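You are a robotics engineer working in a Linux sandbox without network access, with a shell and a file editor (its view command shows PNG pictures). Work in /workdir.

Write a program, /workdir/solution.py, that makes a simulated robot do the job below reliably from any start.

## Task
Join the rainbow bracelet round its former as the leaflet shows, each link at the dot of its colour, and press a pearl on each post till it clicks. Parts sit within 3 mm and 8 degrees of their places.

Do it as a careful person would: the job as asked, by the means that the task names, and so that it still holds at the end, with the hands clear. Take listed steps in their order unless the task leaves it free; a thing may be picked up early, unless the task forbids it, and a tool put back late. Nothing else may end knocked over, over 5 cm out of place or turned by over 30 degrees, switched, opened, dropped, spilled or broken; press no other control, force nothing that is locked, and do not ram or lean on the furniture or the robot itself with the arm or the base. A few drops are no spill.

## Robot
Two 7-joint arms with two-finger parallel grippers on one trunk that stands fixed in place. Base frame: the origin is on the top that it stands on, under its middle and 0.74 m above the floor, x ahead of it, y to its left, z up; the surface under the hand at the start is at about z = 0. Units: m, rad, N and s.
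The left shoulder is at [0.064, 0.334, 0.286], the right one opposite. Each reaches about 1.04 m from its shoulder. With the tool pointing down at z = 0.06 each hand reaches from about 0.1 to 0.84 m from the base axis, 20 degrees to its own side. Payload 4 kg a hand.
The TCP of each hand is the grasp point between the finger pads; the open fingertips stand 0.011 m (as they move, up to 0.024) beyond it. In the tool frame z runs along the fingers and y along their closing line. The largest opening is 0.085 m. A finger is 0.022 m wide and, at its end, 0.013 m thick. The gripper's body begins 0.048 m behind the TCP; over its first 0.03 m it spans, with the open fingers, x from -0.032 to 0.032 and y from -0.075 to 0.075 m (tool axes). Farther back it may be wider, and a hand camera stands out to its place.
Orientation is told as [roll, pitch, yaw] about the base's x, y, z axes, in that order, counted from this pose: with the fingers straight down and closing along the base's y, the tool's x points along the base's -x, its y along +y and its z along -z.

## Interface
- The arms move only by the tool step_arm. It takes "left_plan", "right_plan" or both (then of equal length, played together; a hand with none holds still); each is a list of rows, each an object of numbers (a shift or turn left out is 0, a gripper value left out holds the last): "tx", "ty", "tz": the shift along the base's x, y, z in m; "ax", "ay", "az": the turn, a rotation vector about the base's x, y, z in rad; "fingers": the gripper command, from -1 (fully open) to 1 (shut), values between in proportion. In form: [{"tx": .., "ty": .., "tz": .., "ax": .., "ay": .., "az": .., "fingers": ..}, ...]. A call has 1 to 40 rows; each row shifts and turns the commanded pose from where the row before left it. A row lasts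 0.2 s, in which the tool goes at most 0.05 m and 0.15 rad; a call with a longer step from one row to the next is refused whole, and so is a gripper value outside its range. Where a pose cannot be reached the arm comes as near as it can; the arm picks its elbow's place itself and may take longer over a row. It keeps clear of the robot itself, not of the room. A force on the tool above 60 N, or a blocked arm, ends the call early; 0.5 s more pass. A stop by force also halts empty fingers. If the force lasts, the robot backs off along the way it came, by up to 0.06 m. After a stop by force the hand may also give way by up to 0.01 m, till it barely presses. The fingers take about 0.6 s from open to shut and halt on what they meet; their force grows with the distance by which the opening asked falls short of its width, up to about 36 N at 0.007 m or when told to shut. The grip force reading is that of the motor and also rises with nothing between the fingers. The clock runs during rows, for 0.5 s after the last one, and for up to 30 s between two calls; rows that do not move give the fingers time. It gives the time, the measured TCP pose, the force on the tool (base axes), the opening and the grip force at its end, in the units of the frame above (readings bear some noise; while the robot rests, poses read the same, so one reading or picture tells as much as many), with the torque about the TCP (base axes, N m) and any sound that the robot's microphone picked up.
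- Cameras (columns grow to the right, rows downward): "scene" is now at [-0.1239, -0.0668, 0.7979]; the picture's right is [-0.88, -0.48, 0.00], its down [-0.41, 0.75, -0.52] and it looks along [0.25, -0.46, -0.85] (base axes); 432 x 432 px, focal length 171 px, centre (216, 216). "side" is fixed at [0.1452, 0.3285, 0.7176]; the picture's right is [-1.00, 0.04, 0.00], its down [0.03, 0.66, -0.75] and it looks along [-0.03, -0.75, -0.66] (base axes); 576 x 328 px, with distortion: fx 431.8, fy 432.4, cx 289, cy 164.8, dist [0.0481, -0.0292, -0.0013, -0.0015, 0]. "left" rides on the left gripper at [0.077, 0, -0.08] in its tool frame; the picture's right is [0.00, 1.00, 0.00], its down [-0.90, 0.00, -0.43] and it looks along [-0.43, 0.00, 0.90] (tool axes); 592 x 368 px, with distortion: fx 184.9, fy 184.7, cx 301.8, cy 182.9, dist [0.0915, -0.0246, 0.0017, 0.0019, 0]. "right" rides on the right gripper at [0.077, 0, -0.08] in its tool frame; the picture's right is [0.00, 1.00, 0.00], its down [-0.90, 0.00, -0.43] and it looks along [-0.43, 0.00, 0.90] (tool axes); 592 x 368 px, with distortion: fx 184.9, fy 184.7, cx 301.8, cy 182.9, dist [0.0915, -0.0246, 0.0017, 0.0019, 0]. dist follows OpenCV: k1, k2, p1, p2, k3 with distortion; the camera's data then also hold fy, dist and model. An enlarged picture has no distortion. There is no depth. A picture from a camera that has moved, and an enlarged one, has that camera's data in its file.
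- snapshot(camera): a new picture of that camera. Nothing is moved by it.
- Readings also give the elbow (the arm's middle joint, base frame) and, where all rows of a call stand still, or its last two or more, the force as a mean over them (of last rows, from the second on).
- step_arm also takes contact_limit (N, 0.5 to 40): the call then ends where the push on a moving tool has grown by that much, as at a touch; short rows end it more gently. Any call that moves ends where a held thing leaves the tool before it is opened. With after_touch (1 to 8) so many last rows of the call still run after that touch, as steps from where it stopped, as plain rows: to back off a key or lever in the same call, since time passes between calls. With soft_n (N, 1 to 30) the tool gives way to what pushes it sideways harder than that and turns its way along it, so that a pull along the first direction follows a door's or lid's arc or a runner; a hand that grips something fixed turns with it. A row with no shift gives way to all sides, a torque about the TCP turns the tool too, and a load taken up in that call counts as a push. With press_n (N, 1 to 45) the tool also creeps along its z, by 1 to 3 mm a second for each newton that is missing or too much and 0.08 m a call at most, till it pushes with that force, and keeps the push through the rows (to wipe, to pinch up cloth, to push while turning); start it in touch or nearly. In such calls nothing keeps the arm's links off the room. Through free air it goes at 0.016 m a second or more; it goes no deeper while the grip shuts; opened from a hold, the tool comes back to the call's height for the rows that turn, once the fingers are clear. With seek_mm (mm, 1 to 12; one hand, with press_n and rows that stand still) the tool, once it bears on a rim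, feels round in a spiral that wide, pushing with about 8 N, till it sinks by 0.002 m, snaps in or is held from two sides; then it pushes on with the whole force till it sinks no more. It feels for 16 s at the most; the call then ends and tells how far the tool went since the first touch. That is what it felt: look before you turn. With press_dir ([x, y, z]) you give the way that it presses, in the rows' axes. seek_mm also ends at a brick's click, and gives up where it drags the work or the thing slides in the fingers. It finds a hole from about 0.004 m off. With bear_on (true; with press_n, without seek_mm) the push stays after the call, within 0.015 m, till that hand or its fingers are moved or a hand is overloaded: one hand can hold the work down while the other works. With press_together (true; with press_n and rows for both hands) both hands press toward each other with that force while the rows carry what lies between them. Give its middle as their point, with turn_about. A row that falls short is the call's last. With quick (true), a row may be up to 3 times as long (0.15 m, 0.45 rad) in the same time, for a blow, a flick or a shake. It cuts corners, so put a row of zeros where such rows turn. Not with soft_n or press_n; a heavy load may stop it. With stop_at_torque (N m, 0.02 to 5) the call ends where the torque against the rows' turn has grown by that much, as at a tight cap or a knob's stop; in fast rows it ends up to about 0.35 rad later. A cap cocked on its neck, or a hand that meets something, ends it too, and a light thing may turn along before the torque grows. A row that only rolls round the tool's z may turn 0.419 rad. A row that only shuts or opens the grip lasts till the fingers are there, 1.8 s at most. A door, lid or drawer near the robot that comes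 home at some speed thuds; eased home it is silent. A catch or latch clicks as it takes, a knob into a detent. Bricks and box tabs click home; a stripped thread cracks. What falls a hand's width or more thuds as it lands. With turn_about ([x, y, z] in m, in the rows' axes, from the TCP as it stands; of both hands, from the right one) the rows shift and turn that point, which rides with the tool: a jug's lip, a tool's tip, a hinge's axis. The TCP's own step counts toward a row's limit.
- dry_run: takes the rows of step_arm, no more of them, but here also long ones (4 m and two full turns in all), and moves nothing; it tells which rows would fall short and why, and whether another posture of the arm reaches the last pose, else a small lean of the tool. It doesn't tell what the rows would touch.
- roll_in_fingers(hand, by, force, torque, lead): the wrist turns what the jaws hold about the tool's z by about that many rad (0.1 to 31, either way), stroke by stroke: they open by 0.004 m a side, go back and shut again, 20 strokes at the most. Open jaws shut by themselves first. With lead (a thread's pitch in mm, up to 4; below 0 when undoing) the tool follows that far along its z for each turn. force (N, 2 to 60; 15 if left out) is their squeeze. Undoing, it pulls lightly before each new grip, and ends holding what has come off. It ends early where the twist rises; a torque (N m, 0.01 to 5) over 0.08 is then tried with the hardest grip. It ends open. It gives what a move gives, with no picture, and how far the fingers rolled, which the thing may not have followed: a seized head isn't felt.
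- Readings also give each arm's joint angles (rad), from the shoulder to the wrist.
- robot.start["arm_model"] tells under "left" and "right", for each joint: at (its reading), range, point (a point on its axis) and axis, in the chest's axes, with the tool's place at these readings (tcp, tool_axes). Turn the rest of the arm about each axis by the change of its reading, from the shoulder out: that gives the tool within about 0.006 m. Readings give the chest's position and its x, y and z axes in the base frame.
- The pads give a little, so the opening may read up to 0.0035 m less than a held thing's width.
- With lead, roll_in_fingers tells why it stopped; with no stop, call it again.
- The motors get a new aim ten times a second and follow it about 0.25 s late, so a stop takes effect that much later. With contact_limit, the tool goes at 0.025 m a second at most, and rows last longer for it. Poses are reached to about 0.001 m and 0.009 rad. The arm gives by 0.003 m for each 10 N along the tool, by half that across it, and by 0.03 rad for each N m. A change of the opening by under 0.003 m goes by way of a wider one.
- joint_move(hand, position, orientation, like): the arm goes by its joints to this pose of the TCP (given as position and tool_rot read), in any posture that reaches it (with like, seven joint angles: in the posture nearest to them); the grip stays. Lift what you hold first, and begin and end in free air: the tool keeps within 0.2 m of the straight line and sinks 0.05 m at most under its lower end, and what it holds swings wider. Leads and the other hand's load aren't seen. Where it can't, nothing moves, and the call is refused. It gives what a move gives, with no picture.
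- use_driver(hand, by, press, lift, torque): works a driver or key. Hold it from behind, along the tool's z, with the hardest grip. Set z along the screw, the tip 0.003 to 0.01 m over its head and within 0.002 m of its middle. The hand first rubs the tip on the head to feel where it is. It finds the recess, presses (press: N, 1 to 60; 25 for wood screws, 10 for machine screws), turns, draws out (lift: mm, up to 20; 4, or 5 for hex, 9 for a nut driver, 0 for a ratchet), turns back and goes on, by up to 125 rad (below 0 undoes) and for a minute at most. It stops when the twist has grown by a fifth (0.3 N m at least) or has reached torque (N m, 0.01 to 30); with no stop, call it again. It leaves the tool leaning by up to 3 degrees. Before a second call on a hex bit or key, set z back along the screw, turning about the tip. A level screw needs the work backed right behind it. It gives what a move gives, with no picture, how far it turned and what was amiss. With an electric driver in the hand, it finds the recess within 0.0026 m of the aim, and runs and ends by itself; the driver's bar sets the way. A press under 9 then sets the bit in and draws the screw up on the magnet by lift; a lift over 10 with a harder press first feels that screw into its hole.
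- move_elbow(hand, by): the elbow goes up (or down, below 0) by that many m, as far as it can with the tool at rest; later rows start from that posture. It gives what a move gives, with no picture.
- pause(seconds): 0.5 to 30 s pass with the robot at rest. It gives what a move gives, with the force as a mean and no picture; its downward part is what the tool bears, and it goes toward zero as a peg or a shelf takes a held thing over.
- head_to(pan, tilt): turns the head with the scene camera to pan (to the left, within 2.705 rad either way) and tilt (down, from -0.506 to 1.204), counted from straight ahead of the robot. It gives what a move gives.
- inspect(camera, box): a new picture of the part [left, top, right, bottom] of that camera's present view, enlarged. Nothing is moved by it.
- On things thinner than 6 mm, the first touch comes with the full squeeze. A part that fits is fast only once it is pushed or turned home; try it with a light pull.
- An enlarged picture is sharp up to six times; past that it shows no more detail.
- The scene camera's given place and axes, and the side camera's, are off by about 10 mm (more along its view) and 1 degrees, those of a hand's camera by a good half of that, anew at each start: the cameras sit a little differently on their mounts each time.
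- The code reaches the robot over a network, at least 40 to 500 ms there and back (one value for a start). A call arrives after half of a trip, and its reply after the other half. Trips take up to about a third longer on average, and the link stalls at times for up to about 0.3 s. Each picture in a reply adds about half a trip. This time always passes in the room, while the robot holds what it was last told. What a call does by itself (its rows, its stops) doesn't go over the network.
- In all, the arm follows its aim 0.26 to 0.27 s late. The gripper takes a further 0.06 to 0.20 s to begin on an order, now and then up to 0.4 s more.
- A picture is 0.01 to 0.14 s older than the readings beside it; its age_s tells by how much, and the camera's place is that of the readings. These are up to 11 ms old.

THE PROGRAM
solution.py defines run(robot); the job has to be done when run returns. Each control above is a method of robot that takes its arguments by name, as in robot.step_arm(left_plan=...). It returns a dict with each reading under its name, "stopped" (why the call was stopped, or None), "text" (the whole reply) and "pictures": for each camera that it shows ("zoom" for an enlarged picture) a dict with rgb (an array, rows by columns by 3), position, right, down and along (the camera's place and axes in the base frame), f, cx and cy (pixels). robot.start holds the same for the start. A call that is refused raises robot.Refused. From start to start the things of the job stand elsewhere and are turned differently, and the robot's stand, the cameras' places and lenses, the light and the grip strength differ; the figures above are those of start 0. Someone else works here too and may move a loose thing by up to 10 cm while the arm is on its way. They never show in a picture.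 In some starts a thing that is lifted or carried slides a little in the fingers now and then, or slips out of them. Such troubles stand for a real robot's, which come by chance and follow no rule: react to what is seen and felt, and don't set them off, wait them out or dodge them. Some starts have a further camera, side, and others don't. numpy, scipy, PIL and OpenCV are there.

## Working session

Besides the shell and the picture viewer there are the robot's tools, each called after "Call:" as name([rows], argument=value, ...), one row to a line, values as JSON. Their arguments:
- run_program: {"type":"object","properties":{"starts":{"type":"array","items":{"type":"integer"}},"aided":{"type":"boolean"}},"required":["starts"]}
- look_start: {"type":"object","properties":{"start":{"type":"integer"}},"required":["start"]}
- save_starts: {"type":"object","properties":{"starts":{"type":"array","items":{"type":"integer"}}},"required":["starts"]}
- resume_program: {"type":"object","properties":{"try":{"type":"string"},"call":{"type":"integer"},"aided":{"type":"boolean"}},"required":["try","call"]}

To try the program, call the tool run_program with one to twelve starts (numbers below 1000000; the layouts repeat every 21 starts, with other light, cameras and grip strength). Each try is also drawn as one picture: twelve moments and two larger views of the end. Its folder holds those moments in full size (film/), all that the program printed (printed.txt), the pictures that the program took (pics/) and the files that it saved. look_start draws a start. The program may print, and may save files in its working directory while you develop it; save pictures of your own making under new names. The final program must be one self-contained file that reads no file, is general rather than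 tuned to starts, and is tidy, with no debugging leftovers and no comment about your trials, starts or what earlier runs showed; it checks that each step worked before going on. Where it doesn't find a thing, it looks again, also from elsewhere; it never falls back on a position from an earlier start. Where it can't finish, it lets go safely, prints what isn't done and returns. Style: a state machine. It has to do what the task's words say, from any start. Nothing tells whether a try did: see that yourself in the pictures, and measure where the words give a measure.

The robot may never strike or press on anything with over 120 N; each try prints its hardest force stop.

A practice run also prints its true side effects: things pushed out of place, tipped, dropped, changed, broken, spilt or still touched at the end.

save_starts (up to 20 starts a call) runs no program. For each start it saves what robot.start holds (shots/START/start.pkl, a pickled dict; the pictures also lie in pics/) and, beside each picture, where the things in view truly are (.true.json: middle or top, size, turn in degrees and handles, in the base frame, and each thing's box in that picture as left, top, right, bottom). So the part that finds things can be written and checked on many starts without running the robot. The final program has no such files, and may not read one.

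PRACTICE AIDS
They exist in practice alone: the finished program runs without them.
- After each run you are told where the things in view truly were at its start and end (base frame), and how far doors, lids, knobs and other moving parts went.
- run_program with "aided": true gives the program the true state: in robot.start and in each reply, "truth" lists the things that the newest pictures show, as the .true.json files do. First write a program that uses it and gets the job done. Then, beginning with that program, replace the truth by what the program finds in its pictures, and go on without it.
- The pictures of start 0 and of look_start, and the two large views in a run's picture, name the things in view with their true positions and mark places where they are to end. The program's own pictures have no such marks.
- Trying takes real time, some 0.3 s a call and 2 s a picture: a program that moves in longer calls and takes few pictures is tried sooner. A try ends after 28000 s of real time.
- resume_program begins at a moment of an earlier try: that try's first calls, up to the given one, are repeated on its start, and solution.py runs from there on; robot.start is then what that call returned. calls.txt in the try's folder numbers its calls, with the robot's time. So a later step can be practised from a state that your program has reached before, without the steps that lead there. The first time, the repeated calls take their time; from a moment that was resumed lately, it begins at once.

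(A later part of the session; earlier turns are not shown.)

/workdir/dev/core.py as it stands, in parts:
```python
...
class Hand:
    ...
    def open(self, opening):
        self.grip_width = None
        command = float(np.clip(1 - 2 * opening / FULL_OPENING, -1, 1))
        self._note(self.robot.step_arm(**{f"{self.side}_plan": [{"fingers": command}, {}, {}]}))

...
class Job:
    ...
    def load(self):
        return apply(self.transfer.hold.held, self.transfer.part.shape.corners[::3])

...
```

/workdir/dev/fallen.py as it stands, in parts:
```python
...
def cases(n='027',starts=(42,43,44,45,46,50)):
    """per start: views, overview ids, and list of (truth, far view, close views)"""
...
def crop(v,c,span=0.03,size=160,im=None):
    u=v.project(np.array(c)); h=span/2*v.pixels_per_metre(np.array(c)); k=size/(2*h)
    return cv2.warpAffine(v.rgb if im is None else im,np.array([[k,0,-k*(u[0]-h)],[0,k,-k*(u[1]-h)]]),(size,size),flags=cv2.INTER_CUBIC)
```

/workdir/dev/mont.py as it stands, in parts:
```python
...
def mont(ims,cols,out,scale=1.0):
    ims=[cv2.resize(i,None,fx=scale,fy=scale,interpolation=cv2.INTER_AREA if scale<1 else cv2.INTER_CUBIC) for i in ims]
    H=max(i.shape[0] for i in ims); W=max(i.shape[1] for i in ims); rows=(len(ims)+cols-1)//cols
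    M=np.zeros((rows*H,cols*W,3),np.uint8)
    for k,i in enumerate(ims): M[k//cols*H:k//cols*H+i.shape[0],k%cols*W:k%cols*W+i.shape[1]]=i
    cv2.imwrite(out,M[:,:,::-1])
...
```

```bash
cd /workdir && cat dev/src/60_job.py; cat dev/devtrace.py; cat dev/brief.sh
```

```text
# ---------------------------------------------------------------- the job

CLEAR_HEIGHT, OVER_PINS = 0.34, PIN_HEIGHT + 2.5 * MM
TOUCH_FORCE, PRESS_FORCE, CLICK_FORCES = 4.0, 18.0, (14.0, 25.0)
MOST_ATTEMPTS, MOST_TROUBLES = 12, 40
# Where a part is aimed on each further try to set it over its posts or pins.
TRIALS = np.array([(0, 0, 0), (0, 0, 0), *polar(0.9 * MM, np.array([0, 180, 90, 270]) * DEG)])

Step = namedtuple("Step", "name kind seat")


class Job:
    """The state machine. Each state is a method that does one thing, checks it, and returns the next state."""

    def __init__(self, robot):
        readings = dict(robot.start)
        self.robot, self.hands = robot, [Hand(robot, side, readings) for side in ("left", "right")]
        self.scene = Scene(self.hands)
        self.planner = Planner(self.scene)
        self.lookout = Lookout(robot, self.scene, self.planner)
        self.rough_centre, self.formers = None, {}
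        self.step = self.transfer = None
        self.risked = None  # The working pose that the hand is bound for, to be shunned if that goes wrong.
        self.bracelet_views = []
        self.attempts, self.troubles, self.trial = Counter(), 0, 0

    def run(self):
        state = self.get_ready
        while state:
            try:
                state = state()
            except (Hindered, self.robot.Refused) as trouble:
                print(f"{state.__name__}: {trouble}")
                self.troubles += 1
                state = self.recover if self.troubles < MOST_TROUBLES + 3 else None
        left = [step.name for step in self.open_steps()] if self.scene.former is not None else ["the former wasn't found"]
        print("Not done: " + ", ".join(left) if left else "The bracelet is finished.")

    @property
    def hand(self):
        """The hand at work; the other is parked."""
        return self.hands[0]

    @property
    def load(self):
        return apply(self.transfer.hold.held, self.transfer.part.shape.corners[::3])

    def steps(self):
        """The leaflet's steps. Of the posts, those in the tightest corner get their pearls first."""
        former = self.scene.former
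        posts = sorted(enumerate(pearl_seats(former), 1), key=lambda post: self.scene.tall_distance(post[1][:3, 3]).round(2))
        return ([Step(f"{colour} link", colour, seat_of(former, colour)) for colour in ("red", *LEAFLET_ORDER)]
                + [Step(f"pearl {number}", "pearl", seat) for number, seat in posts])

    def seated_in(self, step):
        return [part for part in self.scene.known_parts
                if part.seated and part.kind == step.kind and mismatch(part, step.seat)[0] < 12 * MM]

    def open_steps(self):
        return [step for step in self.steps() if not any(part.clicked or step.kind != "pearl" for part in self.seated_in(step))]

    def loose_parts(self):
        return [part for part in self.scene.parts if part.kind == self.step.kind and not part.seated]

    def seats(self):
        """The ways in which the part of this step can be left in its seat.

        Close by something tall, the hand gains room if the part leans away from it; let go, the part rights itself.
        """
        kind, seat = self.step.kind, self.scene.on_posts(self.step.kind, self.step.seat)
        if kind == "pearl":
            angles = np.arange(72) * 5 * DEG
            tightest = angles[self.scene.tall_distance(apply(seat, polar(0.01, angles))).argmin()]
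            return ([Goal(seat @ turn(z=yaw), 0.0, 0.0, True) for yaw in YAWS]
                    + [Goal(seat @ turn(z=tightest + yaw) @ turn(x=roll, y=-askew), 4 * MM, 1 + 6 * np.hypot(roll, askew), True)
                       for yaw, roll, askew in itertools.product(*np.array([(-4, 0, 4), (-5, 0, 5), (10, 12.5, 15)]) * DEG)])
        if kind in POST_COLOURS:
            places = [resting(POST_LINK, seat @ turn(y=-askew * DEG), seat[2, 3]) for askew in (0, 5, 8)]
            gaps = self.scene.tall_distance(carried(raised(np.array(places), OVER_PINS), POST_LINK.corners)).min(1) - LOAD_MARGIN
            return [Goal(place, 0.0, 9 * tilt(place) + 3 * np.exp(-gap / (1.5 * MM)), True) for place, gap in zip(places, gaps)]
        # Fingers on a hole link's ends have to let go over its neighbours; it then slides down the posts.
        return [Goal(seat, drop, 30 * drop, True) for drop in (0.0, 11.5 * MM)]

    def park(self, hand):
        hand.swing(self.planner.route(hand, np.r_[PARKED, hand.joints[6]]))

    def set_fingers(self, opening):
        """Open or shut the empty fingers, where there is room for that."""
        hand = self.hand
        roomy = self.planner.roomy(hand, hand.aim, opening)
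        if not np.allclose(roomy, hand.aim):
            hand.move([roomy], 8 * MM)
        hand.open(opening)

    def measure_load(self):
        """See how the part sits in the fingers; tell whether it is seen there."""
        hand, (_, part, hold, *_) = self.hand, self.transfer
        held = self.lookout.find_in_fingers(hand, part, hold.held)
        if held is not None:
            self.transfer, part.pose = self.transfer._replace(hold=hold._replace(held=held)), hand.pose @ held
        return held is not None

    def redirect(self, goals, spare=0.0):
        """Make the best of these goals that of the part in the fingers; tell whether one of them can be reached."""
        hand, (_, part, hold, *_) = self.hand, self.transfer
        transfer = self.planner.transfer(hand, part, [hold._replace(cost=0.0, joints=hand.joints)], goals, spare)
        self.transfer = transfer or self.transfer
        return transfer is not None

    def press_till_click(self):
        hand = self.hand
        for force in CLICK_FORCES:
            if "snap" not in hand.heard:
                hand.feel([shift(z=-force * MM) @ hand.aim], force, 2 * MM)
        return "snap" in hand.heard

    # ---- states: getting ready

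    def get_ready(self):
        """Raise both hands, find the former with the head, and park the arm that stands nearer to it."""
        for hand in self.hands:
            if hand.pose[2, 3] < CLEAR_HEIGHT:
                hand.rise(CLEAR_HEIGHT - hand.pose[2, 3])
        self.rough_centre = self.lookout.scan_for_former()
        if self.rough_centre is None:
            for hand in self.hands:
                self.park(hand)
            self.rough_centre = self.lookout.scan_for_former()
        if self.rough_centre is None:
            return None
        self.hands.sort(key=lambda hand: -norm(hand.arm.foot - self.rough_centre))
        self.park(self.hands[1])
        return self.take_over

    def take_over(self):
        """Let the working hand measure the former, once, and see the scene as its camera does."""
        scene, hand = self.scene, self.hand
        if not hand.calibrated:
            self.formers[hand] = self.lookout.calibrate(hand, self.rough_centre)
            if not hand.calibrated:
                raise Hindered("the former's dots could not be measured")
        earlier, scene.former, self.bracelet_views = scene.former, self.formers[hand], []
        if earlier is None:
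            starter = scene.links["red"]
            starter.pose, starter.seated = seat_of(scene.former, "red"), True
            return self.choose
        for part in scene.known_parts:
            part.pose = scene.former @ inverse(earlier) @ part.pose
        return self.choose

    def change_hands(self):
        self.park(self.hand)
        self.hands.reverse()
        return self.take_over

    # ---- states: moving one part

    def choose(self):
        """Plan the next move for the first step that is still open."""
        steps = self.open_steps()
        links = [step for step in steps if step.kind != "pearl"]
        steps = [step for step in links[:1] or steps if self.attempts[step.name] < MOST_ATTEMPTS]
        if not steps or self.troubles >= MOST_TROUBLES:
            return self.check_all
        self.step = steps[0]
        self.attempts[self.step.name] += 1
        if self.seated_in(self.step):
            return self.press_on
        parts = sorted((part for part in self.loose_parts() if part.pose is not None),
                       key=lambda part: norm(part.middle - self.step.seat[:3, 3]))
        self.transfer = self.planner.choose(self.hands, parts, self.seats()) if parts else None
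        if self.transfer is None:
            return self.search
        return self.approach if self.transfer.hand is self.hand else self.change_hands

    def search(self):
        self.scene.forget_loose_parts()
        self.set_fingers(FULL_OPENING)
        self.lookout.search(self.hand, self.loose_parts())
        return self.choose

    def approach(self):
        """Bring the open fingers over the part and see whether it still lies as planned."""
        hand, (_, part, hold, *_) = self.hand, self.transfer
        self.set_fingers(hold.grip.width + GRIP_PLAY)
        self.risked = hold.tool
        hand.swing(self.planner.way_over(hand, hold.tool, hold.joints))
        planned = part.pose = hold.tool @ hold.held
        part.pose = self.lookout.find_again(hand, part)
        if part.pose is None:
            return self.search
        return self.pick if mismatch(part, planned)[0] < 3.5 * MM else self.choose

    def pick(self):
        hand, (_, part, hold, *_) = self.hand, self.transfer
        tool = part.pose @ inverse(hold.held)
        if hand.feel([shift(z=-6 * MM) @ self.planner.hover(hand, tool), tool], TOUCH_FORCE):
            hand.grip()
            if -3 * MM < hand.opening - hold.grip.width < 1.5 * MM:
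                self.risked, self.trial = None, 0
                hand.move(self.planner.way_out(hand, hand.aim, self.load), 8 * MM)
                return self.carry
            hand.open(hold.grip.width + GRIP_PLAY)
        raise Hindered(f"the fingers did not close on the {part.kind} part as planned")

    def carry(self):
        hand, (_, _, hold, goal, joints, _) = self.hand, self.transfer
        self.risked = shift(z=goal.drop) @ goal.pose @ inverse(hold.held)
        hand.swing(self.planner.way_over(hand, self.risked, joints, self.load))
        return self.align

    def align(self):
        """See how the part sits in the fingers and where the posts stand, and aim accordingly."""
        hand, scene, goal = self.hand, self.scene, self.transfer.goal
        if not self.measure_load():
            return self.let_go
        part = self.transfer.part
        if goal.is_seat and part.shape is not POST_LINK:
            view = hand.look(scene.centre + LINK_HEIGHT * UP, 0.12)
            view.screens.append(Part(part.kind, part.pose).hides)
            self.lookout.measure_seated(self.bracelet_views + [view], [scene.links[colour] for colour in POST_COLOURS], ON_PINS)
            goal = goal._replace(pose=scene.on_posts(part.kind, goal.pose))
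        return self.set_down if self.redirect([goal], LEAST_GAP) else self.replan

    def replan(self):
        """Find another goal for the part as it is held."""
        self.trial += 1
        if self.trial < len(TRIALS) and (self.redirect(self.seats())
                                         or self.redirect(self.planner.stopovers(self.hand, self.transfer.part, self.seats()))):
            return self.carry
        return self.let_go

    def set_down(self):
        """Lower the part by touch. How deep it gets tells whether it has gone over its posts or pins."""
        hand, (_, part, hold, goal, *_) = self.hand, self.transfer
        tool = shift(*TRIALS[self.trial] + goal.drop * UP) @ goal.pose @ inverse(hold.held)
        straight = OVER_PINS if part.shape is POST_LINK else np.inf
        over, beside = self.planner.way_out(hand, tool, self.load, straight)
        way_in = [beside, over] if part.shape is POST_LINK else [shift(z=-6 * MM) @ over]
        self.bracelet_views = []
        hand.feel(way_in + [shift(z=0 if goal.drop else -4 * MM) @ tool], TOUCH_FORCE, 2.5 * MM)
        short = hand.pose[2, 3] - tool[2, 3]
        if goal.is_seat and part.shape is PEARL and not goal.drop:
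            done = short < 4 * MM and self.press_till_click()
        else:
            done = short < (1.8 * MM if goal.is_seat else 4 * MM)
        if done:
            return self.release
        hand.move(self.planner.way_out(hand, hand.aim, self.load, straight), 6 * MM)
        self.trial += 1
        return self.align if self.trial < len(TRIALS) else self.let_go

    def release(self):
        hand, (_, part, hold, goal, *_) = self.hand, self.transfer
        hand.open(hold.grip.width + RELEASE_PLAY)
        part.pose = self.scene.on_posts(part.kind, self.step.seat) if goal.is_seat else goal.pose
        part.seated, part.clicked, self.risked = goal.is_seat, "snap" in hand.heard, None
        hand.move(self.planner.way_out(hand, hand.aim), 6 * MM)
        if goal.is_seat:
            return self.inspect
        part.stopovers += 1
        return self.search if goal.drop else self.choose

    def press_on(self):
        """Press a pearl that sits loosely on its post with the shut fingertips; a push along the tool doesn't jam it."""
        hand, pearl = self.hand, self.seated_in(self.step)[0]
        pearl.pose = shift(z=CLICK_TRAVEL) @ self.step.seat
        tool, joints = self.planner.press(hand, pearl)
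        self.set_fingers(0.0)
        hand.swing(self.planner.way_over(hand, tool, joints))
        hand.heard, self.bracelet_views, before = "", [], tool @ shift(z=-3 * MM)
        if hand.feel([shift(z=-6 * MM) @ self.planner.hover(hand, before), before], TOUCH_FORCE):
            hand.feel([tool @ shift(z=9 * MM)], PRESS_FORCE, 1.5 * MM)
        pearl.clicked = "snap" in hand.heard
        hand.move([before] + self.planner.way_out(hand, before), 6 * MM)
        return self.choose if pearl.clicked else self.inspect_closely

    # ---- states: checking and recovering

    def misplaced(self, views):
        """The parts of the bracelet that these pictures don't show in their seats."""
        seated = [part for part in self.scene.parts if part.seated]
        unseen = self.lookout.measure_seated(views, seated, IN_SEAT)
        return [part for part in seated if part in unseen
                or np.any(np.array(mismatch(part, self.scene.seat(part))) > (3 * MM, 6 * MM if part.shape is PEARL else 1.5 * MM))]

    def inspect(self):
        self.bracelet_views = [self.hand.look(self.scene.centre + LINK_HEIGHT * UP, 0.12)]
        return self.inspect_closely if self.transfer.part in self.misplaced(self.bracelet_views) else self.choose

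    def inspect_closely(self):
        """Look at the bracelet from two sides; what isn't in its seat counts as a loose part again."""
        hand, centre = self.hand, self.scene.centre + LINK_HEIGHT * UP
        self.set_fingers(FULL_OPENING)
        self.bracelet_views = [hand.look(centre, 0.12) for _ in self.lookout.views_round(hand, centre, (0.19, 0.19), 0.05)]
        for part in self.misplaced(self.bracelet_views):
            print(f"the {part.kind} part isn't in its seat")
            part.pose, part.seated, part.clicked = None, False, False
        return self.choose

    def recover(self):
        """After a step that failed: go on with what is still held, or get the fingers free and look at everything anew."""
        hand = self.hand
        hand.rest()
        if self.risked is not None:
            self.planner.shunned.append(self.risked)
            self.risked = None
        if self.scene.former is None:
            return self.get_ready
        if not hand.calibrated:
            return self.take_over
        if hand.grip_width is not None and hand.opening > 3 * MM:
            hand.grip_width = hand.opening
            hand.move(self.planner.way_out(hand, hand.aim, self.load), 6 * MM)
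            return self.replan if self.measure_load() else self.let_go
        hand.grip_width = None
        hand.move(self.planner.way_out(hand, hand.aim), 6 * MM)
        self.scene.forget_loose_parts()
        return self.inspect_closely

    def let_go(self):
        """Put whatever the fingers hold gently down on the bare table."""
        hand, (_, part, hold, *_) = self.hand, self.transfer
        part.pose = hand.pose @ hold.held
        places = [resting(part.shape, pose(spot) @ turn(z=yaw) @ shift(*-part.middle) @ part.pose, spot[2])
                  for spot in self.scene.free_spots(part) for yaw in YAWS]
        if self.redirect([Goal(place, 5 * MM, 0.0, False) for place in places], LEAST_GAP):
            tool = self.transfer.goal.pose @ inverse(hold.held)
            hand.swing(self.planner.way_over(hand, tool, self.transfer.joints, self.load))
        hand.feel([shift(z=-hand.pose[2, 3]) @ hand.aim], TOUCH_FORCE, 3 * MM)
        hand.open(hand.opening + RELEASE_PLAY)
        return self.recover

    def check_all(self):
        """Look over the finished work once more, then take the hand away."""
        before = len(self.open_steps())
        self.inspect_closely()
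        if len(self.open_steps()) > before and self.troubles < MOST_TROUBLES:
            return self.choose
        next(self.lookout.views_round(self.hand, self.scene.centre, (0.4, 0.3), 0.0), None)
        return None


def run(robot):
    Job(robot).run()
"""Development wrapper: runs core.run with logging into log.txt / data.pkl (not part of the final program)."""
import sys,time,pickle,traceback,functools
sys.path.insert(0,'/workdir/dev')
import core
from core import *
def show(T): return None if T is None else '('+' '.join(f'{x:.1f}' for x in T[:3,3]*1e3)+' | '+' '.join(f'{x:.1f}' for x in Rotation.from_matrix(T[:3,:3]).as_euler('xyz',degrees=True))+')'
def run(robot,hook=None):
    LOG=open('log.txt','w'); D=dict(views=[],fits=[]); J=[None]; calls=[0]
    def now(): return J[0].hands[0].readings['time'] if J[0] else 0
    def log(*a): print(f'{now():6.1f} c{calls[0]}',*a,file=LOG,flush=True)
    class R:
        Refused=robot.Refused; start=robot.start
        def __getattr__(s,n):
            def f(**k):
                calls[0]+=1
                try: r=getattr(robot,n)(**k)
                except robot.Refused as e:
                    log('  REFUSED',n,str(e)[:150])
                    if n=='joint_move':
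                        h=[x for x in J[0].hands if x.side==k['hand']][0]; G=h.arm.forward(np.array([k['like']]))[0][0]
                        log('     from',np.round(h.joints,3).tolist(),'to',np.round(k['like'],3).tolist(),'open',h.opening,show(h.pose),show(G))
                        S=[h.aim]+interpolate(h.aim,G,0.03,0.1); rows=[dict(zip(('tx','ty','tz','ax','ay','az'),np.concatenate(difference(a,b)).tolist())) for a,b in zip(S,S[1:])][:40]
                        try: log('     dry',len(rows),robot.dry_run(**{h.side+'_plan':rows})['text'][:700].replace('\n',' / '))
                        except Exception as e2: log('dry failed',e2)
                    raise
                h=[l for l in r['text'].splitlines() if l.startswith('heard')]
                if h or (r.get('stopped') and 'as much as was asked' not in r['stopped']): log('    <',n,'stopped:',str(r.get('stopped'))[:160] if 'as much as' not in str(r.get('stopped')) else '',*h)
                return r
            return f
    def wrap(cls,name,after):
        f=getattr(cls,name)
        @functools.wraps(f)
        def g(*a,**k):
            t=time.process_time(); r=f(*a,**k); after(r,time.process_time()-t,*a,**k); return r
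        setattr(cls,name,g)
    for n in 'get_ready take_over change_hands choose search approach pick carry align set_down release inspect inspect_closely recover let_go check_all press_on replan'.split():
        if not hasattr(Job,n): continue
        def mk(n,f):
            @functools.wraps(f)
            def g(s):
                J[0]=s; log(n.upper(),s.hand.side[0],s.step.name if s.step else '')
                if hook: hook(s,n,log)
                try: return f(s)
                except Hindered as e: log('  !! Hindered',e); raise
            return g
        setattr(Job,n,mk(n,getattr(Job,n)))
    def looked(v,dt,h,point=None,span=0):
        v.id=len(D['views']); D['views'].append(dict(png=cv2.imencode('.png',v.rgb)[1],told=v.told,focal=v.focal,centre=v.centre,dist=v.distortion,opening=h.opening,tool=v.tool,mount=h.mount,side=h.side,truth=h.readings.get('truth'),call=calls[0],time=now()))
    wrap(Hand,'look',looked)
    def fitted(r,dt,views,kind,start,freedom,spreads=None,others=(),axes=np.eye(3)):
        D['fits'].append(dict(views=[v.id for v in views],kind=kind,start=start,freedom=freedom,pose=r.pose,score=r.score,others=[(o.kind,o.pose) for o in others],by=sys._getframe(2).f_code.co_name))
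    wrap(core,'fit_shape',fitted)
    def lastfits(n0): return ' '.join(f"{f['score']:.2f}" for f in D['fits'][n0:][:8])
    mark=[0]
    def since():
        s=lastfits(mark[0]); mark[0]=len(D['fits']); return f"v{len(D['views'])-1} [{s}]"
    def rel(T): return show(inverse(J[0].scene.former)@T) if T is not None else None
    wrap(core,'calibrate',lambda r,dt,*a: log('  calibrated',np.round(r[0]*1e3,1),show(r[1]),round(r[2],2)))
    wrap(core,'find_leaflet',lambda r,dt,*a: log('  leaflet',show(r),f'{dt:.1f}s'))
    wrap(Lookout,'identify',lambda r,dt,s,v,kind,p: log('  identify',kind,show(r[0].pose),r[1],since()))
    wrap(Lookout,'examine',lambda r,dt,s,h,part: log('  examine',part.kind,show(part.pose),since()))
    wrap(Lookout,'find_again',lambda r,dt,s,h,part: log('  again',show(r),'was',show(part.pose),since()))
    def infing(r,dt,s,h,part,held):
        if r is None: return log('  in fingers: none',since())
        d=apply(r,part.shape.middle)-apply(held,part.shape.middle)
        log('  in fingers moved',np.round(d*1e3,1),np.round(difference(held,r)[1]/DEG,1),f'open {h.opening*1e3:.1f}',since())
    wrap(Lookout,'find_in_fingers',infing)
    def measured(r,dt,s,views,parts,fr):
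        o=[]
        for p in parts:
            seat=min((st.seat for st in J[0].steps() if st.kind==p.kind),key=lambda S:norm(S[:3,3]-p.pose[:3,3])); a,b=mismatch(p,seat); o.append(f"{p.kind[:2]}{'?' if p in r else ''} {a*1e3:.1f}/{b*1e3:.1f}")
        n0=mark[0]; mark[0]=len(D['fits']); log('  ring',' '.join(o),[v.id for v in views],' '.join(f"{f['score']:.2f}" for f in D['fits'][n0:]),f'{dt:.1f}s')
    wrap(Lookout,'measure_seated',measured)
    def chosen(t,dt,*a):
        if t is None: return log('  no plan',f'{dt:.1f}s')
        pick=t.hold.tool
        log(f"  plan {t.hand.side} {'seat' if t.goal.is_seat else 'STAGE '+show(t.goal.pose)} w{t.hold.grip.width*1e3:.0f} tilt {tilt(t.goal.pose)/DEG:.0f} lean {np.degrees(np.arctan2(-pick[2,0],-pick[2,2])):.0f} drop {t.goal.drop*1e3:.0f} cost {t.cost:.2f} {dt:.1f}s")
    wrap(Planner,'choose',chosen)
    def felt(r,dt,h,goals,force,length=0):
        d=difference(goals[-1],h.pose); log(f'  feel {force} reached {r} off',np.round(d[0]*1e3,1),np.round(d[1]/DEG,1),'F',h._read('ft_force'),f'open {h.opening*1e3:.1f}')
    wrap(Hand,'feel',felt)
    wrap(Hand,'grip',lambda r,dt,h: log(f'  gripped {h.opening*1e3:.1f}'))
    try: core.run(R())
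    except Exception: log(traceback.format_exc()); print(traceback.format_exc()[-600:])
    finally:
        log('END'); pickle.dump(D,open('data.pkl','wb'))
#!/bin/bash
# usage: brief.sh NNN  -> one block per start with the unusual log lines
for d in /workdir/runs/$1_start*; do echo "== $(basename $d) $(tail -1 $d/log.txt | cut -c1-16) hands:$(grep -c CHANGE_HANDS $d/log.txt) stage:$(grep -c 'plan .* STAGE' $d/log.txt) setdowns:$(grep -c SET_DOWN $d/log.txt) picks:$(grep -c PICK $d/log.txt) searches:$(grep -c SEARCH $d/log.txt) close:$(grep -c CLOSELY $d/log.txt) | $(tail -1 $d/printed.txt | cut -c1-80)"; grep -E "REFUSED|!!|LET_GO|Traceback|Error|no plan|none|again None|examine|stopped: [a-z]|heard: [^s]" $d/log.txt | cut -c1-${2:-170} | head -${3:-8}; done
```

```bash
cd /workdir && cat dev/ex4.py; cat dev/fallen.py; cat dev/t22.py; cat dev/t23.py; cat dev/load.py; cat dev/viz.py; ls dev
```

```text
"""practice experiment: drop every pearl on its post and press it stepwise with leaning fingertips"""
import sys; sys.path.insert(0,'/workdir/dev')
import core, devtrace
from core import *
def run(robot):
    seats=Job.seats; out=open('press.txt','w'); N=[0]
    def drop_seats(s):
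        G=seats(s)
        return [g._replace(drop=4*MM) for g in G] if s.step.kind=='pearl' else G
    Job.seats=drop_seats
    core.PRESS_LEANS,core.PRESS_BACKS=np.array([-22.5,22.5])*DEG,[7*MM]
    def press_on(s):
        h,pearl=s.hand,s.seated_in(s.step)[0]; pearl.pose=shift(z=CLICK_TRAVEL)@s.step.seat
        tool,joints=s.planner.press(h,pearl); s.set_fingers(0.0); h.swing(s.planner.way_over(h,tool,joints))
        before=tool@shift(z=-3*MM); h.feel([shift(z=-6*MM)@s.planner.hover(h,before),before],4); h.move([tool@shift(z=-1*MM)],2*MM)
        inw=unit(tool[:3,2]*[1,1,0]); A=np.array([inw,np.cross(UP,inw),UP]); ang=(5,22,40)[N[0]%3]; N[0]+=1
        D=np.sin(ang*DEG)*inw-np.cos(ang*DEG)*UP; h.rest(); F0=h._read('ft_force'); cmd=np.zeros(3)
        print('==',s.step.name,h.side,'dir',ang,'lean sign',np.sign(tool[2,0]),file=out)
        def step(d,tag):
            h.heard=''; cmd[:]+=d
            st=h._note(s.robot.step_arm(**{h.side+'_plan':[dict(tx=d[0],ty=d[1],tz=d[2]),{},{},{}]})); F=h._read('ft_force')-F0; P=h.pose; h.settled=True
            v=h.look(pearl.middle,0.05); t=min((t for t in h.readings['truth'] if t['name'][0]=='p'),key=lambda t:norm(np.array(t['centre'])-pearl.middle))
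            L=[(x['tilt'],x['centre'][2]) for x in h.readings['truth'] if 'link' in x['name'] and norm(np.array(x['centre'])-pearl.middle)<.028]
            print(tag,'cmd',np.round(A@cmd*1e3,1),'at',np.round(A@(P[:3,3]-tool[:3,3])*1e3,1),'F',np.round(A@F,1),'pearl',t['centre'],t['tilt'],L,h.heard,st or '','v',v.id,file=out,flush=True)
            return F[2],'snap' in h.heard
        step(np.zeros(3),'0'); snapped=False
        for k in range(12):
            f,sn=step(D*1.2*MM,'p'); snapped|=sn
            if f>17: break
        if not snapped:
            for d in (A[0],A[0],-2*A[0],-A[0],-A[0],2*A[0],A[1],A[1],-2*A[1],-A[1],-A[1],2*A[1]):
                f,sn=step(d*MM,'w')
                if sn: break
        for k in range(4): step(-D*2.4*MM,'r')
        h.aim=h.pose; pearl.clicked=True; h.move([before]+s.planner.way_out(h,before),6*MM); step(np.zeros(3),'e')
        return s.choose
    Job.press_on=press_on; Job.check_all=lambda s:None
    devtrace.run(robot)
from load import *
def cases(n='027',starts=(42,43,44,45,46,50)):
    """per start: views, overview ids, and list of (truth, far view, close views)"""
    for s in starts:
        V,F=load(n,s); L=[l for l in open(f'/workdir/runs/{n}_start{s}/log.txt')]
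        c0=int([l for l in L if 'CHECK_ALL' in l][0].split()[1][1:])
        cal=[l for l in L if 'calibrated' in l][0]; f=[float(x) for x in cal.split('(')[1].split(')')[0].replace('|','').split()]
        former=pose(np.array(f[:3])*MM,rotation(UP*f[5]*DEG))
        lf=[float(x) for x in [l for l in L if 'leaflet' in l][-1].split('(')[1].split(')')[0].replace('|','').split()]; leaflet=pose(np.array(lf[:3])*MM,rotation(UP*lf[5]*DEG))
        late=[v for v in V if v.d['call']>c0]; over=[v for v in late if v.focal[0]<250]; zoom=[v for v in late if v.focal[0]>=250]
        T={}
        for v in over:
            for t in v.d['truth']:
                if t['name'] in('pearl cap','bracelet link') and all(norm(np.array(t['centre'])-k)>.004 for k in T): T[tuple(t['centre'])]=t
        out=[]; rest=zoom[len(T):]
        for t,far in zip(T.values(),zoom):
            close=[]
            while rest and t.get('tilt') and norm(rest[0].project(np.array(t['centre']))-[296,184])<45: close.append(rest.pop(0))
            out.append((t,far,close))
        yield s,former,leaflet,over,out
def crop(v,c,span=0.03,size=160,im=None):
    u=v.project(np.array(c)); h=span/2*v.pixels_per_metre(np.array(c)); k=size/(2*h)
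    return cv2.warpAffine(v.rgb if im is None else im,np.array([[k,0,-k*(u[0]-h)],[0,k,-k*(u[1]-h)]]),(size,size),flags=cv2.INTER_CUBIC)
from fallen import *
for s,former,lf,over,C in cases():
    P=[np.array(t['centre']) for t,_,_ in C if 'pearl' in t['name']]; tl=[t['tilt'] for t,_,_ in C if 'pearl' in t['name']]
    print(s,tl)
    for v in over:
        S=[p for p in spot_pearls(v) if norm(p-former[:3,3])<.6]; U=v.project(np.array(S)) if S else np.zeros((0,2))
        vis=[any(norm(np.array(t['centre'])-p)<.003 for t in v.d['truth']) for p in P]
        print('   n',len(S),[ (int(np.argmin(norm(U-v.project(p)))) if len(S) and norm(U-v.project(p)).min()<3 else '-' if k else 'hid') for p,k in zip(P,vis)])
ims=[]
for s,former,lf,over,C in cases(starts=(44,46,42,50)):
    v=over[0]; im=v.rgb.copy()
    for k,p in enumerate(spot_pearls(v)):
        u=v.project(p).round().astype(int); cv2.circle(im,u.tolist(),8,(255,0,0),1)
    ims.append(im)
mont(ims,2,'/workdir/my/a.png',1.3)
from fallen import *
import time
from off import make
def colour(v,c):
    u=v.project(np.array(c)); m=cv2.circle(np.zeros((v.height,v.width),np.uint8),u.round().astype(int).tolist(),int(.011*v.pixels_per_metre(np.array(c))),1,-1)
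    return max(RING_COLOURS[1:],key=lambda k:(v.mask(k)&m).sum())
if __name__=='__main__':
  ims=[]
  for s,former,lf,over,C in cases():
    job=make(0,(0,0),0); sc=job.scene; sc.former=former; sc.leaflet=lf; sc.links['red'].pose=seat_of(former,'red')
    for t,far,close in C:
        if 'link' not in t['name']: continue
        k=colour(far,t['centre']); c=np.array(t['centre']); pts=spot_links(over[-1],k); rank=[i for i,p in enumerate(pts) if norm((p-c)[:2])<.02]
        if not rank: print(s,k,'not spotted'); continue
        t0=time.time(); fit,st=job.lookout.identify(far,k,pts[rank[0]])
        line=f"{s} {k:6} true tilt {t['tilt']:3} yaw {t['yaw']:5} rank {rank[0]} | id {fit.score:.2f} tilt {tilt(fit.pose)/DEG:4.0f} {st} {time.time()-t0:.1f}s"
        if close:
            t0=time.time(); point=apply(fit.pose,shape_of(k).middle)
            G=[g for v in close for g in link_guesses(v,k,point,sc.table)]
            fits=sorted((fit_shape(close,k,g,ANYHOW) for g in G),key=lambda f:-f.score); f=fits[0]
            other=[x.score for x in fits if norm(difference(x.pose,f.pose)[1])>.4][:1]
            line+=f" | ex {f.score:.2f} next {np.round(other,2)} tilt {tilt(f.pose)/DEG:4.0f} low {apply(f.pose,shape_of(k).corners)[:,2].min()*1e3:.1f} {time.time()-t0:.1f}s"
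            ims+=[crop(v,c,.06,180,draw(v,k,f.pose)) for v in close[:1]]
        print(line)
  mont(ims,8,'/workdir/my/a.png',1)
from viz import *
import pickle
def load(n,s):
    D=pickle.load(open(f'/workdir/runs/{n}_start{s}/data.pkl','rb')); V=[]
    for d in D['views']:
        T=d['told']; rgb=cv2.imdecode(d['png'],1)
        v=View(dict(rgb=rgb,right=T[:3,0],down=T[:3,1],along=T[:3,2],position=T[:3,3],f=d['focal'][0],fy=d['focal'][1],cx=d['centre'][0]+.5,cy=d['centre'][1]+.5,dist=d['dist']),d['mount'])
        v.tool=d['tool']; v.screens=[hand_cover(v.tool,d['opening'])]; v.d=d; V.append(v)
    return V,D['fits']
from core import *
from mont import mont
def draw(view,kind,T,hidden=None,im=None,col=(0,255,0)):
    im=view.rgb.copy() if im is None else im
    P=apply(T,shape_of(kind).contour(apply(inverse(T),view.eye))[0])
    if hidden is not None: P=P[~hidden(P,view.eye)]
    for u in view.project(P): cv2.circle(im,(int(u[0]*16),int(u[1]*16)),12,col,-1,cv2.LINE_AA,4)
    return im
def show(T): return np.round(T[:3,3]*1e3,2).tolist(),np.round(Rotation.from_matrix(T[:3,:3]).as_euler('xyz',degrees=True),1).tolist()
__pycache__
brief.sh
build.py
cal1.py
cal8.pkl
cal8b.pkl
cols.py
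core.py
data.py
devtrace.py
diag.py
diag2.py
dims.py
dims2.py
ex2.py
ex3.py
ex4.py
exp.py
fallen.py
hist
ko.py
ko2.py
ko3.py
ko_all.pkl
lay.py
lib.py
load.py
mont.py
off.py
plantest.py
plot.py
solution_trace.py
src
sub.py
t1.py
t10.py
t11.py
t12.py
t13.py
t14.py
t15.py
t16.py
t17.py
t18.py
t19.py
t2.py
t20.py
t21.py
t22.py
t23.py
t24.py
t25.py
t26.py
t27.py
t3.py
t4.py
t5.py
t6.py
t7.py
t8.py
t9.py
viz.py
```

```bash
cd /workdir && ls runs | tail -12; grep -A14 "PRESS_ON" runs/029_start*/log.txt | cut -c1-190 | head -70
```

```text
027_start44
027_start45
027_start46
027_start50
028_start24
028_start29
028_start33
028_start41
028_start54
028_start62
029_start23
029_start26
runs/029_start23/log.txt: 458.0 c232 PRESS_ON r pearl 5
runs/029_start23/log.txt- 458.0 c232   !! Hindered the fingertips can't get at the pearl
runs/029_start23/log.txt- 458.0 c232 RECOVER r pearl 5
runs/029_start23/log.txt- 461.5 c234 INSPECT_CLOSELY r pearl 5
runs/029_start23/log.txt- 480.1 c243   ring re 0.6/-0.2 or 0.8/0.1 ye 0.6/-0.1 gr 0.7/-0.4 bl 0.7/-0.2 pu 0.7/-0.2 pe 0.5/0.9 [54, 55] 0.72 0.81 0.83 0.69 0.65 0.76 0.90 1.5s
runs/029_start23/log.txt- 480.1 c243 CHOOSE r pearl 5
runs/029_start23/log.txt: 480.1 c243 PRESS_ON r pearl 5
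runs/029_start23/log.txt- 480.1 c243   !! Hindered the fingertips can't get at the pearl
runs/029_start23/log.txt- 480.1 c243 RECOVER r pearl 5
runs/029_start23/log.txt- 484.5 c245 INSPECT_CLOSELY r pearl 5
runs/029_start23/log.txt- 493.2 c252   ring re 0.3/0.4 or 0.8/0.4 ye 0.6/0.5 gr 0.7/0.4 bl 0.4/0.6 pu 0.9/0.5 pe 0.4/1.5 [56, 57] 0.69 0.79 0.82 0.67 0.59 0.76 0.91 1.6s
runs/029_start23/log.txt- 493.2 c252 CHOOSE r pearl 5
runs/029_start23/log.txt: 493.2 c252 PRESS_ON r pearl 5
runs/029_start23/log.txt- 493.2 c252   !! Hindered the fingertips can't get at the pearl
runs/029_start23/log.txt- 493.2 c252 RECOVER r pearl 5
runs/029_start23/log.txt- 497.5 c254 INSPECT_CLOSELY r pearl 5
runs/029_start23/log.txt- 506.2 c261   ring re 0.3/-0.2 or 0.6/0.2 ye 0.4/0.0 gr 0.6/-0.3 bl 0.4/-0.1 pu 0.6/-0.1 pe 0.3/1.0 [58, 59] 0.74 0.83 0.84 0.71 0.62 0.75 0.90 1.4s
runs/029_start23/log.txt- 506.2 c261 CHOOSE r pearl 5
runs/029_start23/log.txt: 506.2 c261 PRESS_ON r pearl 5
runs/029_start23/log.txt- 506.2 c261   !! Hindered the fingertips can't get at the pearl
runs/029_start23/log.txt- 506.2 c261 RECOVER r pearl 5
runs/029_start23/log.txt- 510.5 c263 INSPECT_CLOSELY r pearl 5
runs/029_start23/log.txt- 519.2 c270   ring re 0.2/-0.1 or 0.7/0.1 ye 0.4/-0.1 gr 0.5/-0.1 bl 0.5/0.2 pu 0.8/-0.1 pe 0.4/1.0 [60, 61] 0.69 0.81 0.83 0.68 0.60 0.77 0.90 1.7s
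runs/029_start23/log.txt- 519.2 c270 CHOOSE r pearl 5
runs/029_start23/log.txt: 519.2 c270 PRESS_ON r pearl 5
runs/029_start23/log.txt- 519.2 c270   !! Hindered the fingertips can't get at the pearl
runs/029_start23/log.txt- 519.2 c270 RECOVER r pearl 5
runs/029_start23/log.txt- 523.5 c272 INSPECT_CLOSELY r pearl 5
runs/029_start23/log.txt- 532.2 c279   ring re 0.3/0.1 or 0.4/0.6 ye 0.5/0.6 gr 0.5/0.2 bl 0.5/0.4 pu 0.6/0.4 pe 0.3/1.4 [62, 63] 0.75 0.83 0.82 0.69 0.64 0.75 0.89 1.5s
runs/029_start23/log.txt- 532.2 c279 CHOOSE r pearl 5
runs/029_start23/log.txt: 532.2 c279 PRESS_ON r pearl 5
runs/029_start23/log.txt- 532.2 c279   !! Hindered the fingertips can't get at the pearl
runs/029_start23/log.txt- 532.2 c279 RECOVER r pearl 5
runs/029_start23/log.txt- 536.7 c281 INSPECT_CLOSELY r pearl 5
runs/029_start23/log.txt- 545.5 c288   ring re 0.5/0.5 or 0.5/0.7 ye 0.4/0.7 gr 0.6/0.5 bl 0.6/0.8 pu 0.9/0.6 pe 0.3/1.6 [64, 65] 0.69 0.80 0.82 0.67 0.59 0.75 0.89 1.6s
runs/029_start23/log.txt- 545.5 c288 CHOOSE r pearl 5
runs/029_start23/log.txt: 545.5 c288 PRESS_ON r pearl 5
runs/029_start23/log.txt- 545.5 c288   !! Hindered the fingertips can't get at the pearl
runs/029_start23/log.txt- 545.5 c288 RECOVER r pearl 5
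runs/029_start23/log.txt- 549.8 c290 INSPECT_CLOSELY r pearl 5
runs/029_start23/log.txt- 558.6 c297   ring re 0.2/0.2 or 0.5/0.3 ye 0.4/0.4 gr 0.9/0.4 bl 0.3/0.2 pu 0.6/0.1 pe 0.2/1.3 [66, 67] 0.73 0.83 0.83 0.68 0.63 0.76 0.90 1.5s
runs/029_start23/log.txt- 558.6 c297 CHOOSE r pearl 5
runs/029_start23/log.txt: 558.6 c297 PRESS_ON r pearl 5
runs/029_start23/log.txt- 558.6 c297   !! Hindered the fingertips can't get at the pearl
runs/029_start23/log.txt- 558.6 c297 RECOVER r pearl 5
runs/029_start23/log.txt- 562.9 c299 INSPECT_CLOSELY r pearl 5
runs/029_start23/log.txt- 571.6 c306   ring re 0.5/0.1 or 0.7/0.3 ye 0.5/0.3 gr 0.6/0.1 bl 0.6/0.4 pu 0.7/0.1 pe 0.3/1.2 [68, 69] 0.69 0.80 0.81 0.66 0.60 0.76 0.91 1.5s
runs/029_start23/log.txt- 571.6 c306 CHOOSE r pearl 5
runs/029_start23/log.txt: 571.6 c306 PRESS_ON r pearl 5
runs/029_start23/log.txt- 571.6 c306   !! Hindered the fingertips can't get at the pearl
runs/029_start23/log.txt- 571.6 c306 RECOVER r pearl 5
runs/029_start23/log.txt- 575.8 c308 INSPECT_CLOSELY r pearl 5
runs/029_start23/log.txt- 584.5 c315   ring re 0.5/0.5 or 0.7/0.5 ye 0.5/0.4 gr 1.0/0.6 bl 0.6/0.2 pu 0.8/0.3 pe 0.3/1.4 [70, 71] 0.72 0.80 0.81 0.68 0.62 0.75 0.89 1.6s
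runs/029_start23/log.txt- 584.5 c315 CHOOSE r pearl 5
runs/029_start23/log.txt: 584.5 c315 PRESS_ON r pearl 5
runs/029_start23/log.txt- 584.5 c315   !! Hindered the fingertips can't get at the pearl
runs/029_start23/log.txt- 584.5 c315 RECOVER r pearl 5
runs/029_start23/log.txt- 588.9 c317 INSPECT_CLOSELY r pearl 5
runs/029_start23/log.txt- 597.7 c324   ring re 0.5/0.2 or 0.9/0.3 ye 0.7/0.2 gr 0.9/0.3 bl 0.5/0.3 pu 0.9/0.2 pe 0.4/1.3 [72, 73] 0.70 0.80 0.81 0.67 0.59 0.77 0.89 1.6s
runs/029_start23/log.txt- 597.7 c324 CHOOSE r pearl 5
runs/029_start23/log.txt: 597.7 c324 PRESS_ON r pearl 5
runs/029_start23/log.txt- 597.7 c324   !! Hindered the fingertips can't get at the pearl
runs/029_start23/log.txt- 597.7 c324 RECOVER r pearl 5
runs/029_start23/log.txt- 601.9 c326 INSPECT_CLOSELY r pearl 5
runs/029_start23/log.txt- 610.6 c333   ring re 0.4/0.0 or 0.6/0.3 ye 0.5/0.3 gr 0.6/0.0 bl 0.4/0.1 pu 0.6/0.0 pe 0.3/1.2 [74, 75] 0.75 0.83 0.83 0.68 0.64 0.75 0.91 1.6s
runs/029_start23/log.txt- 610.6 c333 CHOOSE r pearl 5
runs/029_start23/log.txt- 610.6 c333 SEARCH r pearl 4
runs/029_start23/log.txt- 619.8 c339   identify pearl (112.3 -82.7 5.1 | 0.1 0.0 0.0) True v77 [0.97]
runs/029_start23/log.txt- 619.8 c340   identify pearl (232.1 -173.0 5.1 | 0.1 -0.0 -0.0) True v78 [0.98]
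runs/029_start23/log.txt- 619.8 c341   identify pearl (152.1 -112.8 5.1 | 0.1 0.0 0.0) True v79 [0.97]
```

```bash
cd /workdir/dev && cat > t28.py <<'EOF'
import pickle,glob,collections,numpy as np
S=collections.defaultdict(list)
for f in sorted(glob.glob('/workdir/runs/02[1689]_start*/data.pkl')):
    D=pickle.load(open(f,'rb'))
    for x in D['fits']:
        if x['kind']=='pearl' and tuple(x['freedom'])!=(2,0.5,2,4,8,4): S[(x['by'],len(x['views']))].append((round(x['score'],2),f.split('/')[-2],x['views']))
for k,v in S.items():
    s=np.array([a[0] for a in v]); print(k,len(s),np.histogram(s,[0,.1,.3,.4,.5,.6,.65,.7,.75,.8,.85,.9,.95,2])[0])
EOF
python3 t28.py; python3 - <<'EOF'
import sys; sys.path.insert(0,'/workdir/dev')
from fallen import *
ims=[]
for s,former,lf,over,C in cases():
    for t,far,close in C:
        if 'pearl' in t['name'] and t['tilt']>20:
            for v in [far]+close[:2]:
                im=crop(v,t['centre'],.026,110); cv2.putText(im,f"{s}:{t['tilt']}",(2,12),0,.4,(255,0,0)); ims.append(im)
print(len(ims)); mont(ims,12,'/workdir/my/a.png',1)
EOF
```

```text
('identify', 1) 527 [ 10   9   4   0   1  14  15   9  16   6   4  33 406]
('find_again', 1) 129 [ 2  0  0  0  0  0  0  0  0  0  3 28 96]
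('find_in_fingers', 1) 124 [ 0  0  0  0  0  1  3  2 24 39 50  5  0]
('measure_seated', 1) 413 [ 21   1   2   1   3   1  10  24  25  46  37  62 180]
('measure_seated', 2) 392 [  0   0   0   0  11   2   0   0   0   0  17  78 284]
('<genexpr>', 2) 580 [32 34 48 49 76 20 33 44 62 70 44 38 30]
('<genexpr>', 1) 54 [ 0  3 11  0  0  5  7 17 10  1  0  0  0]
60
```

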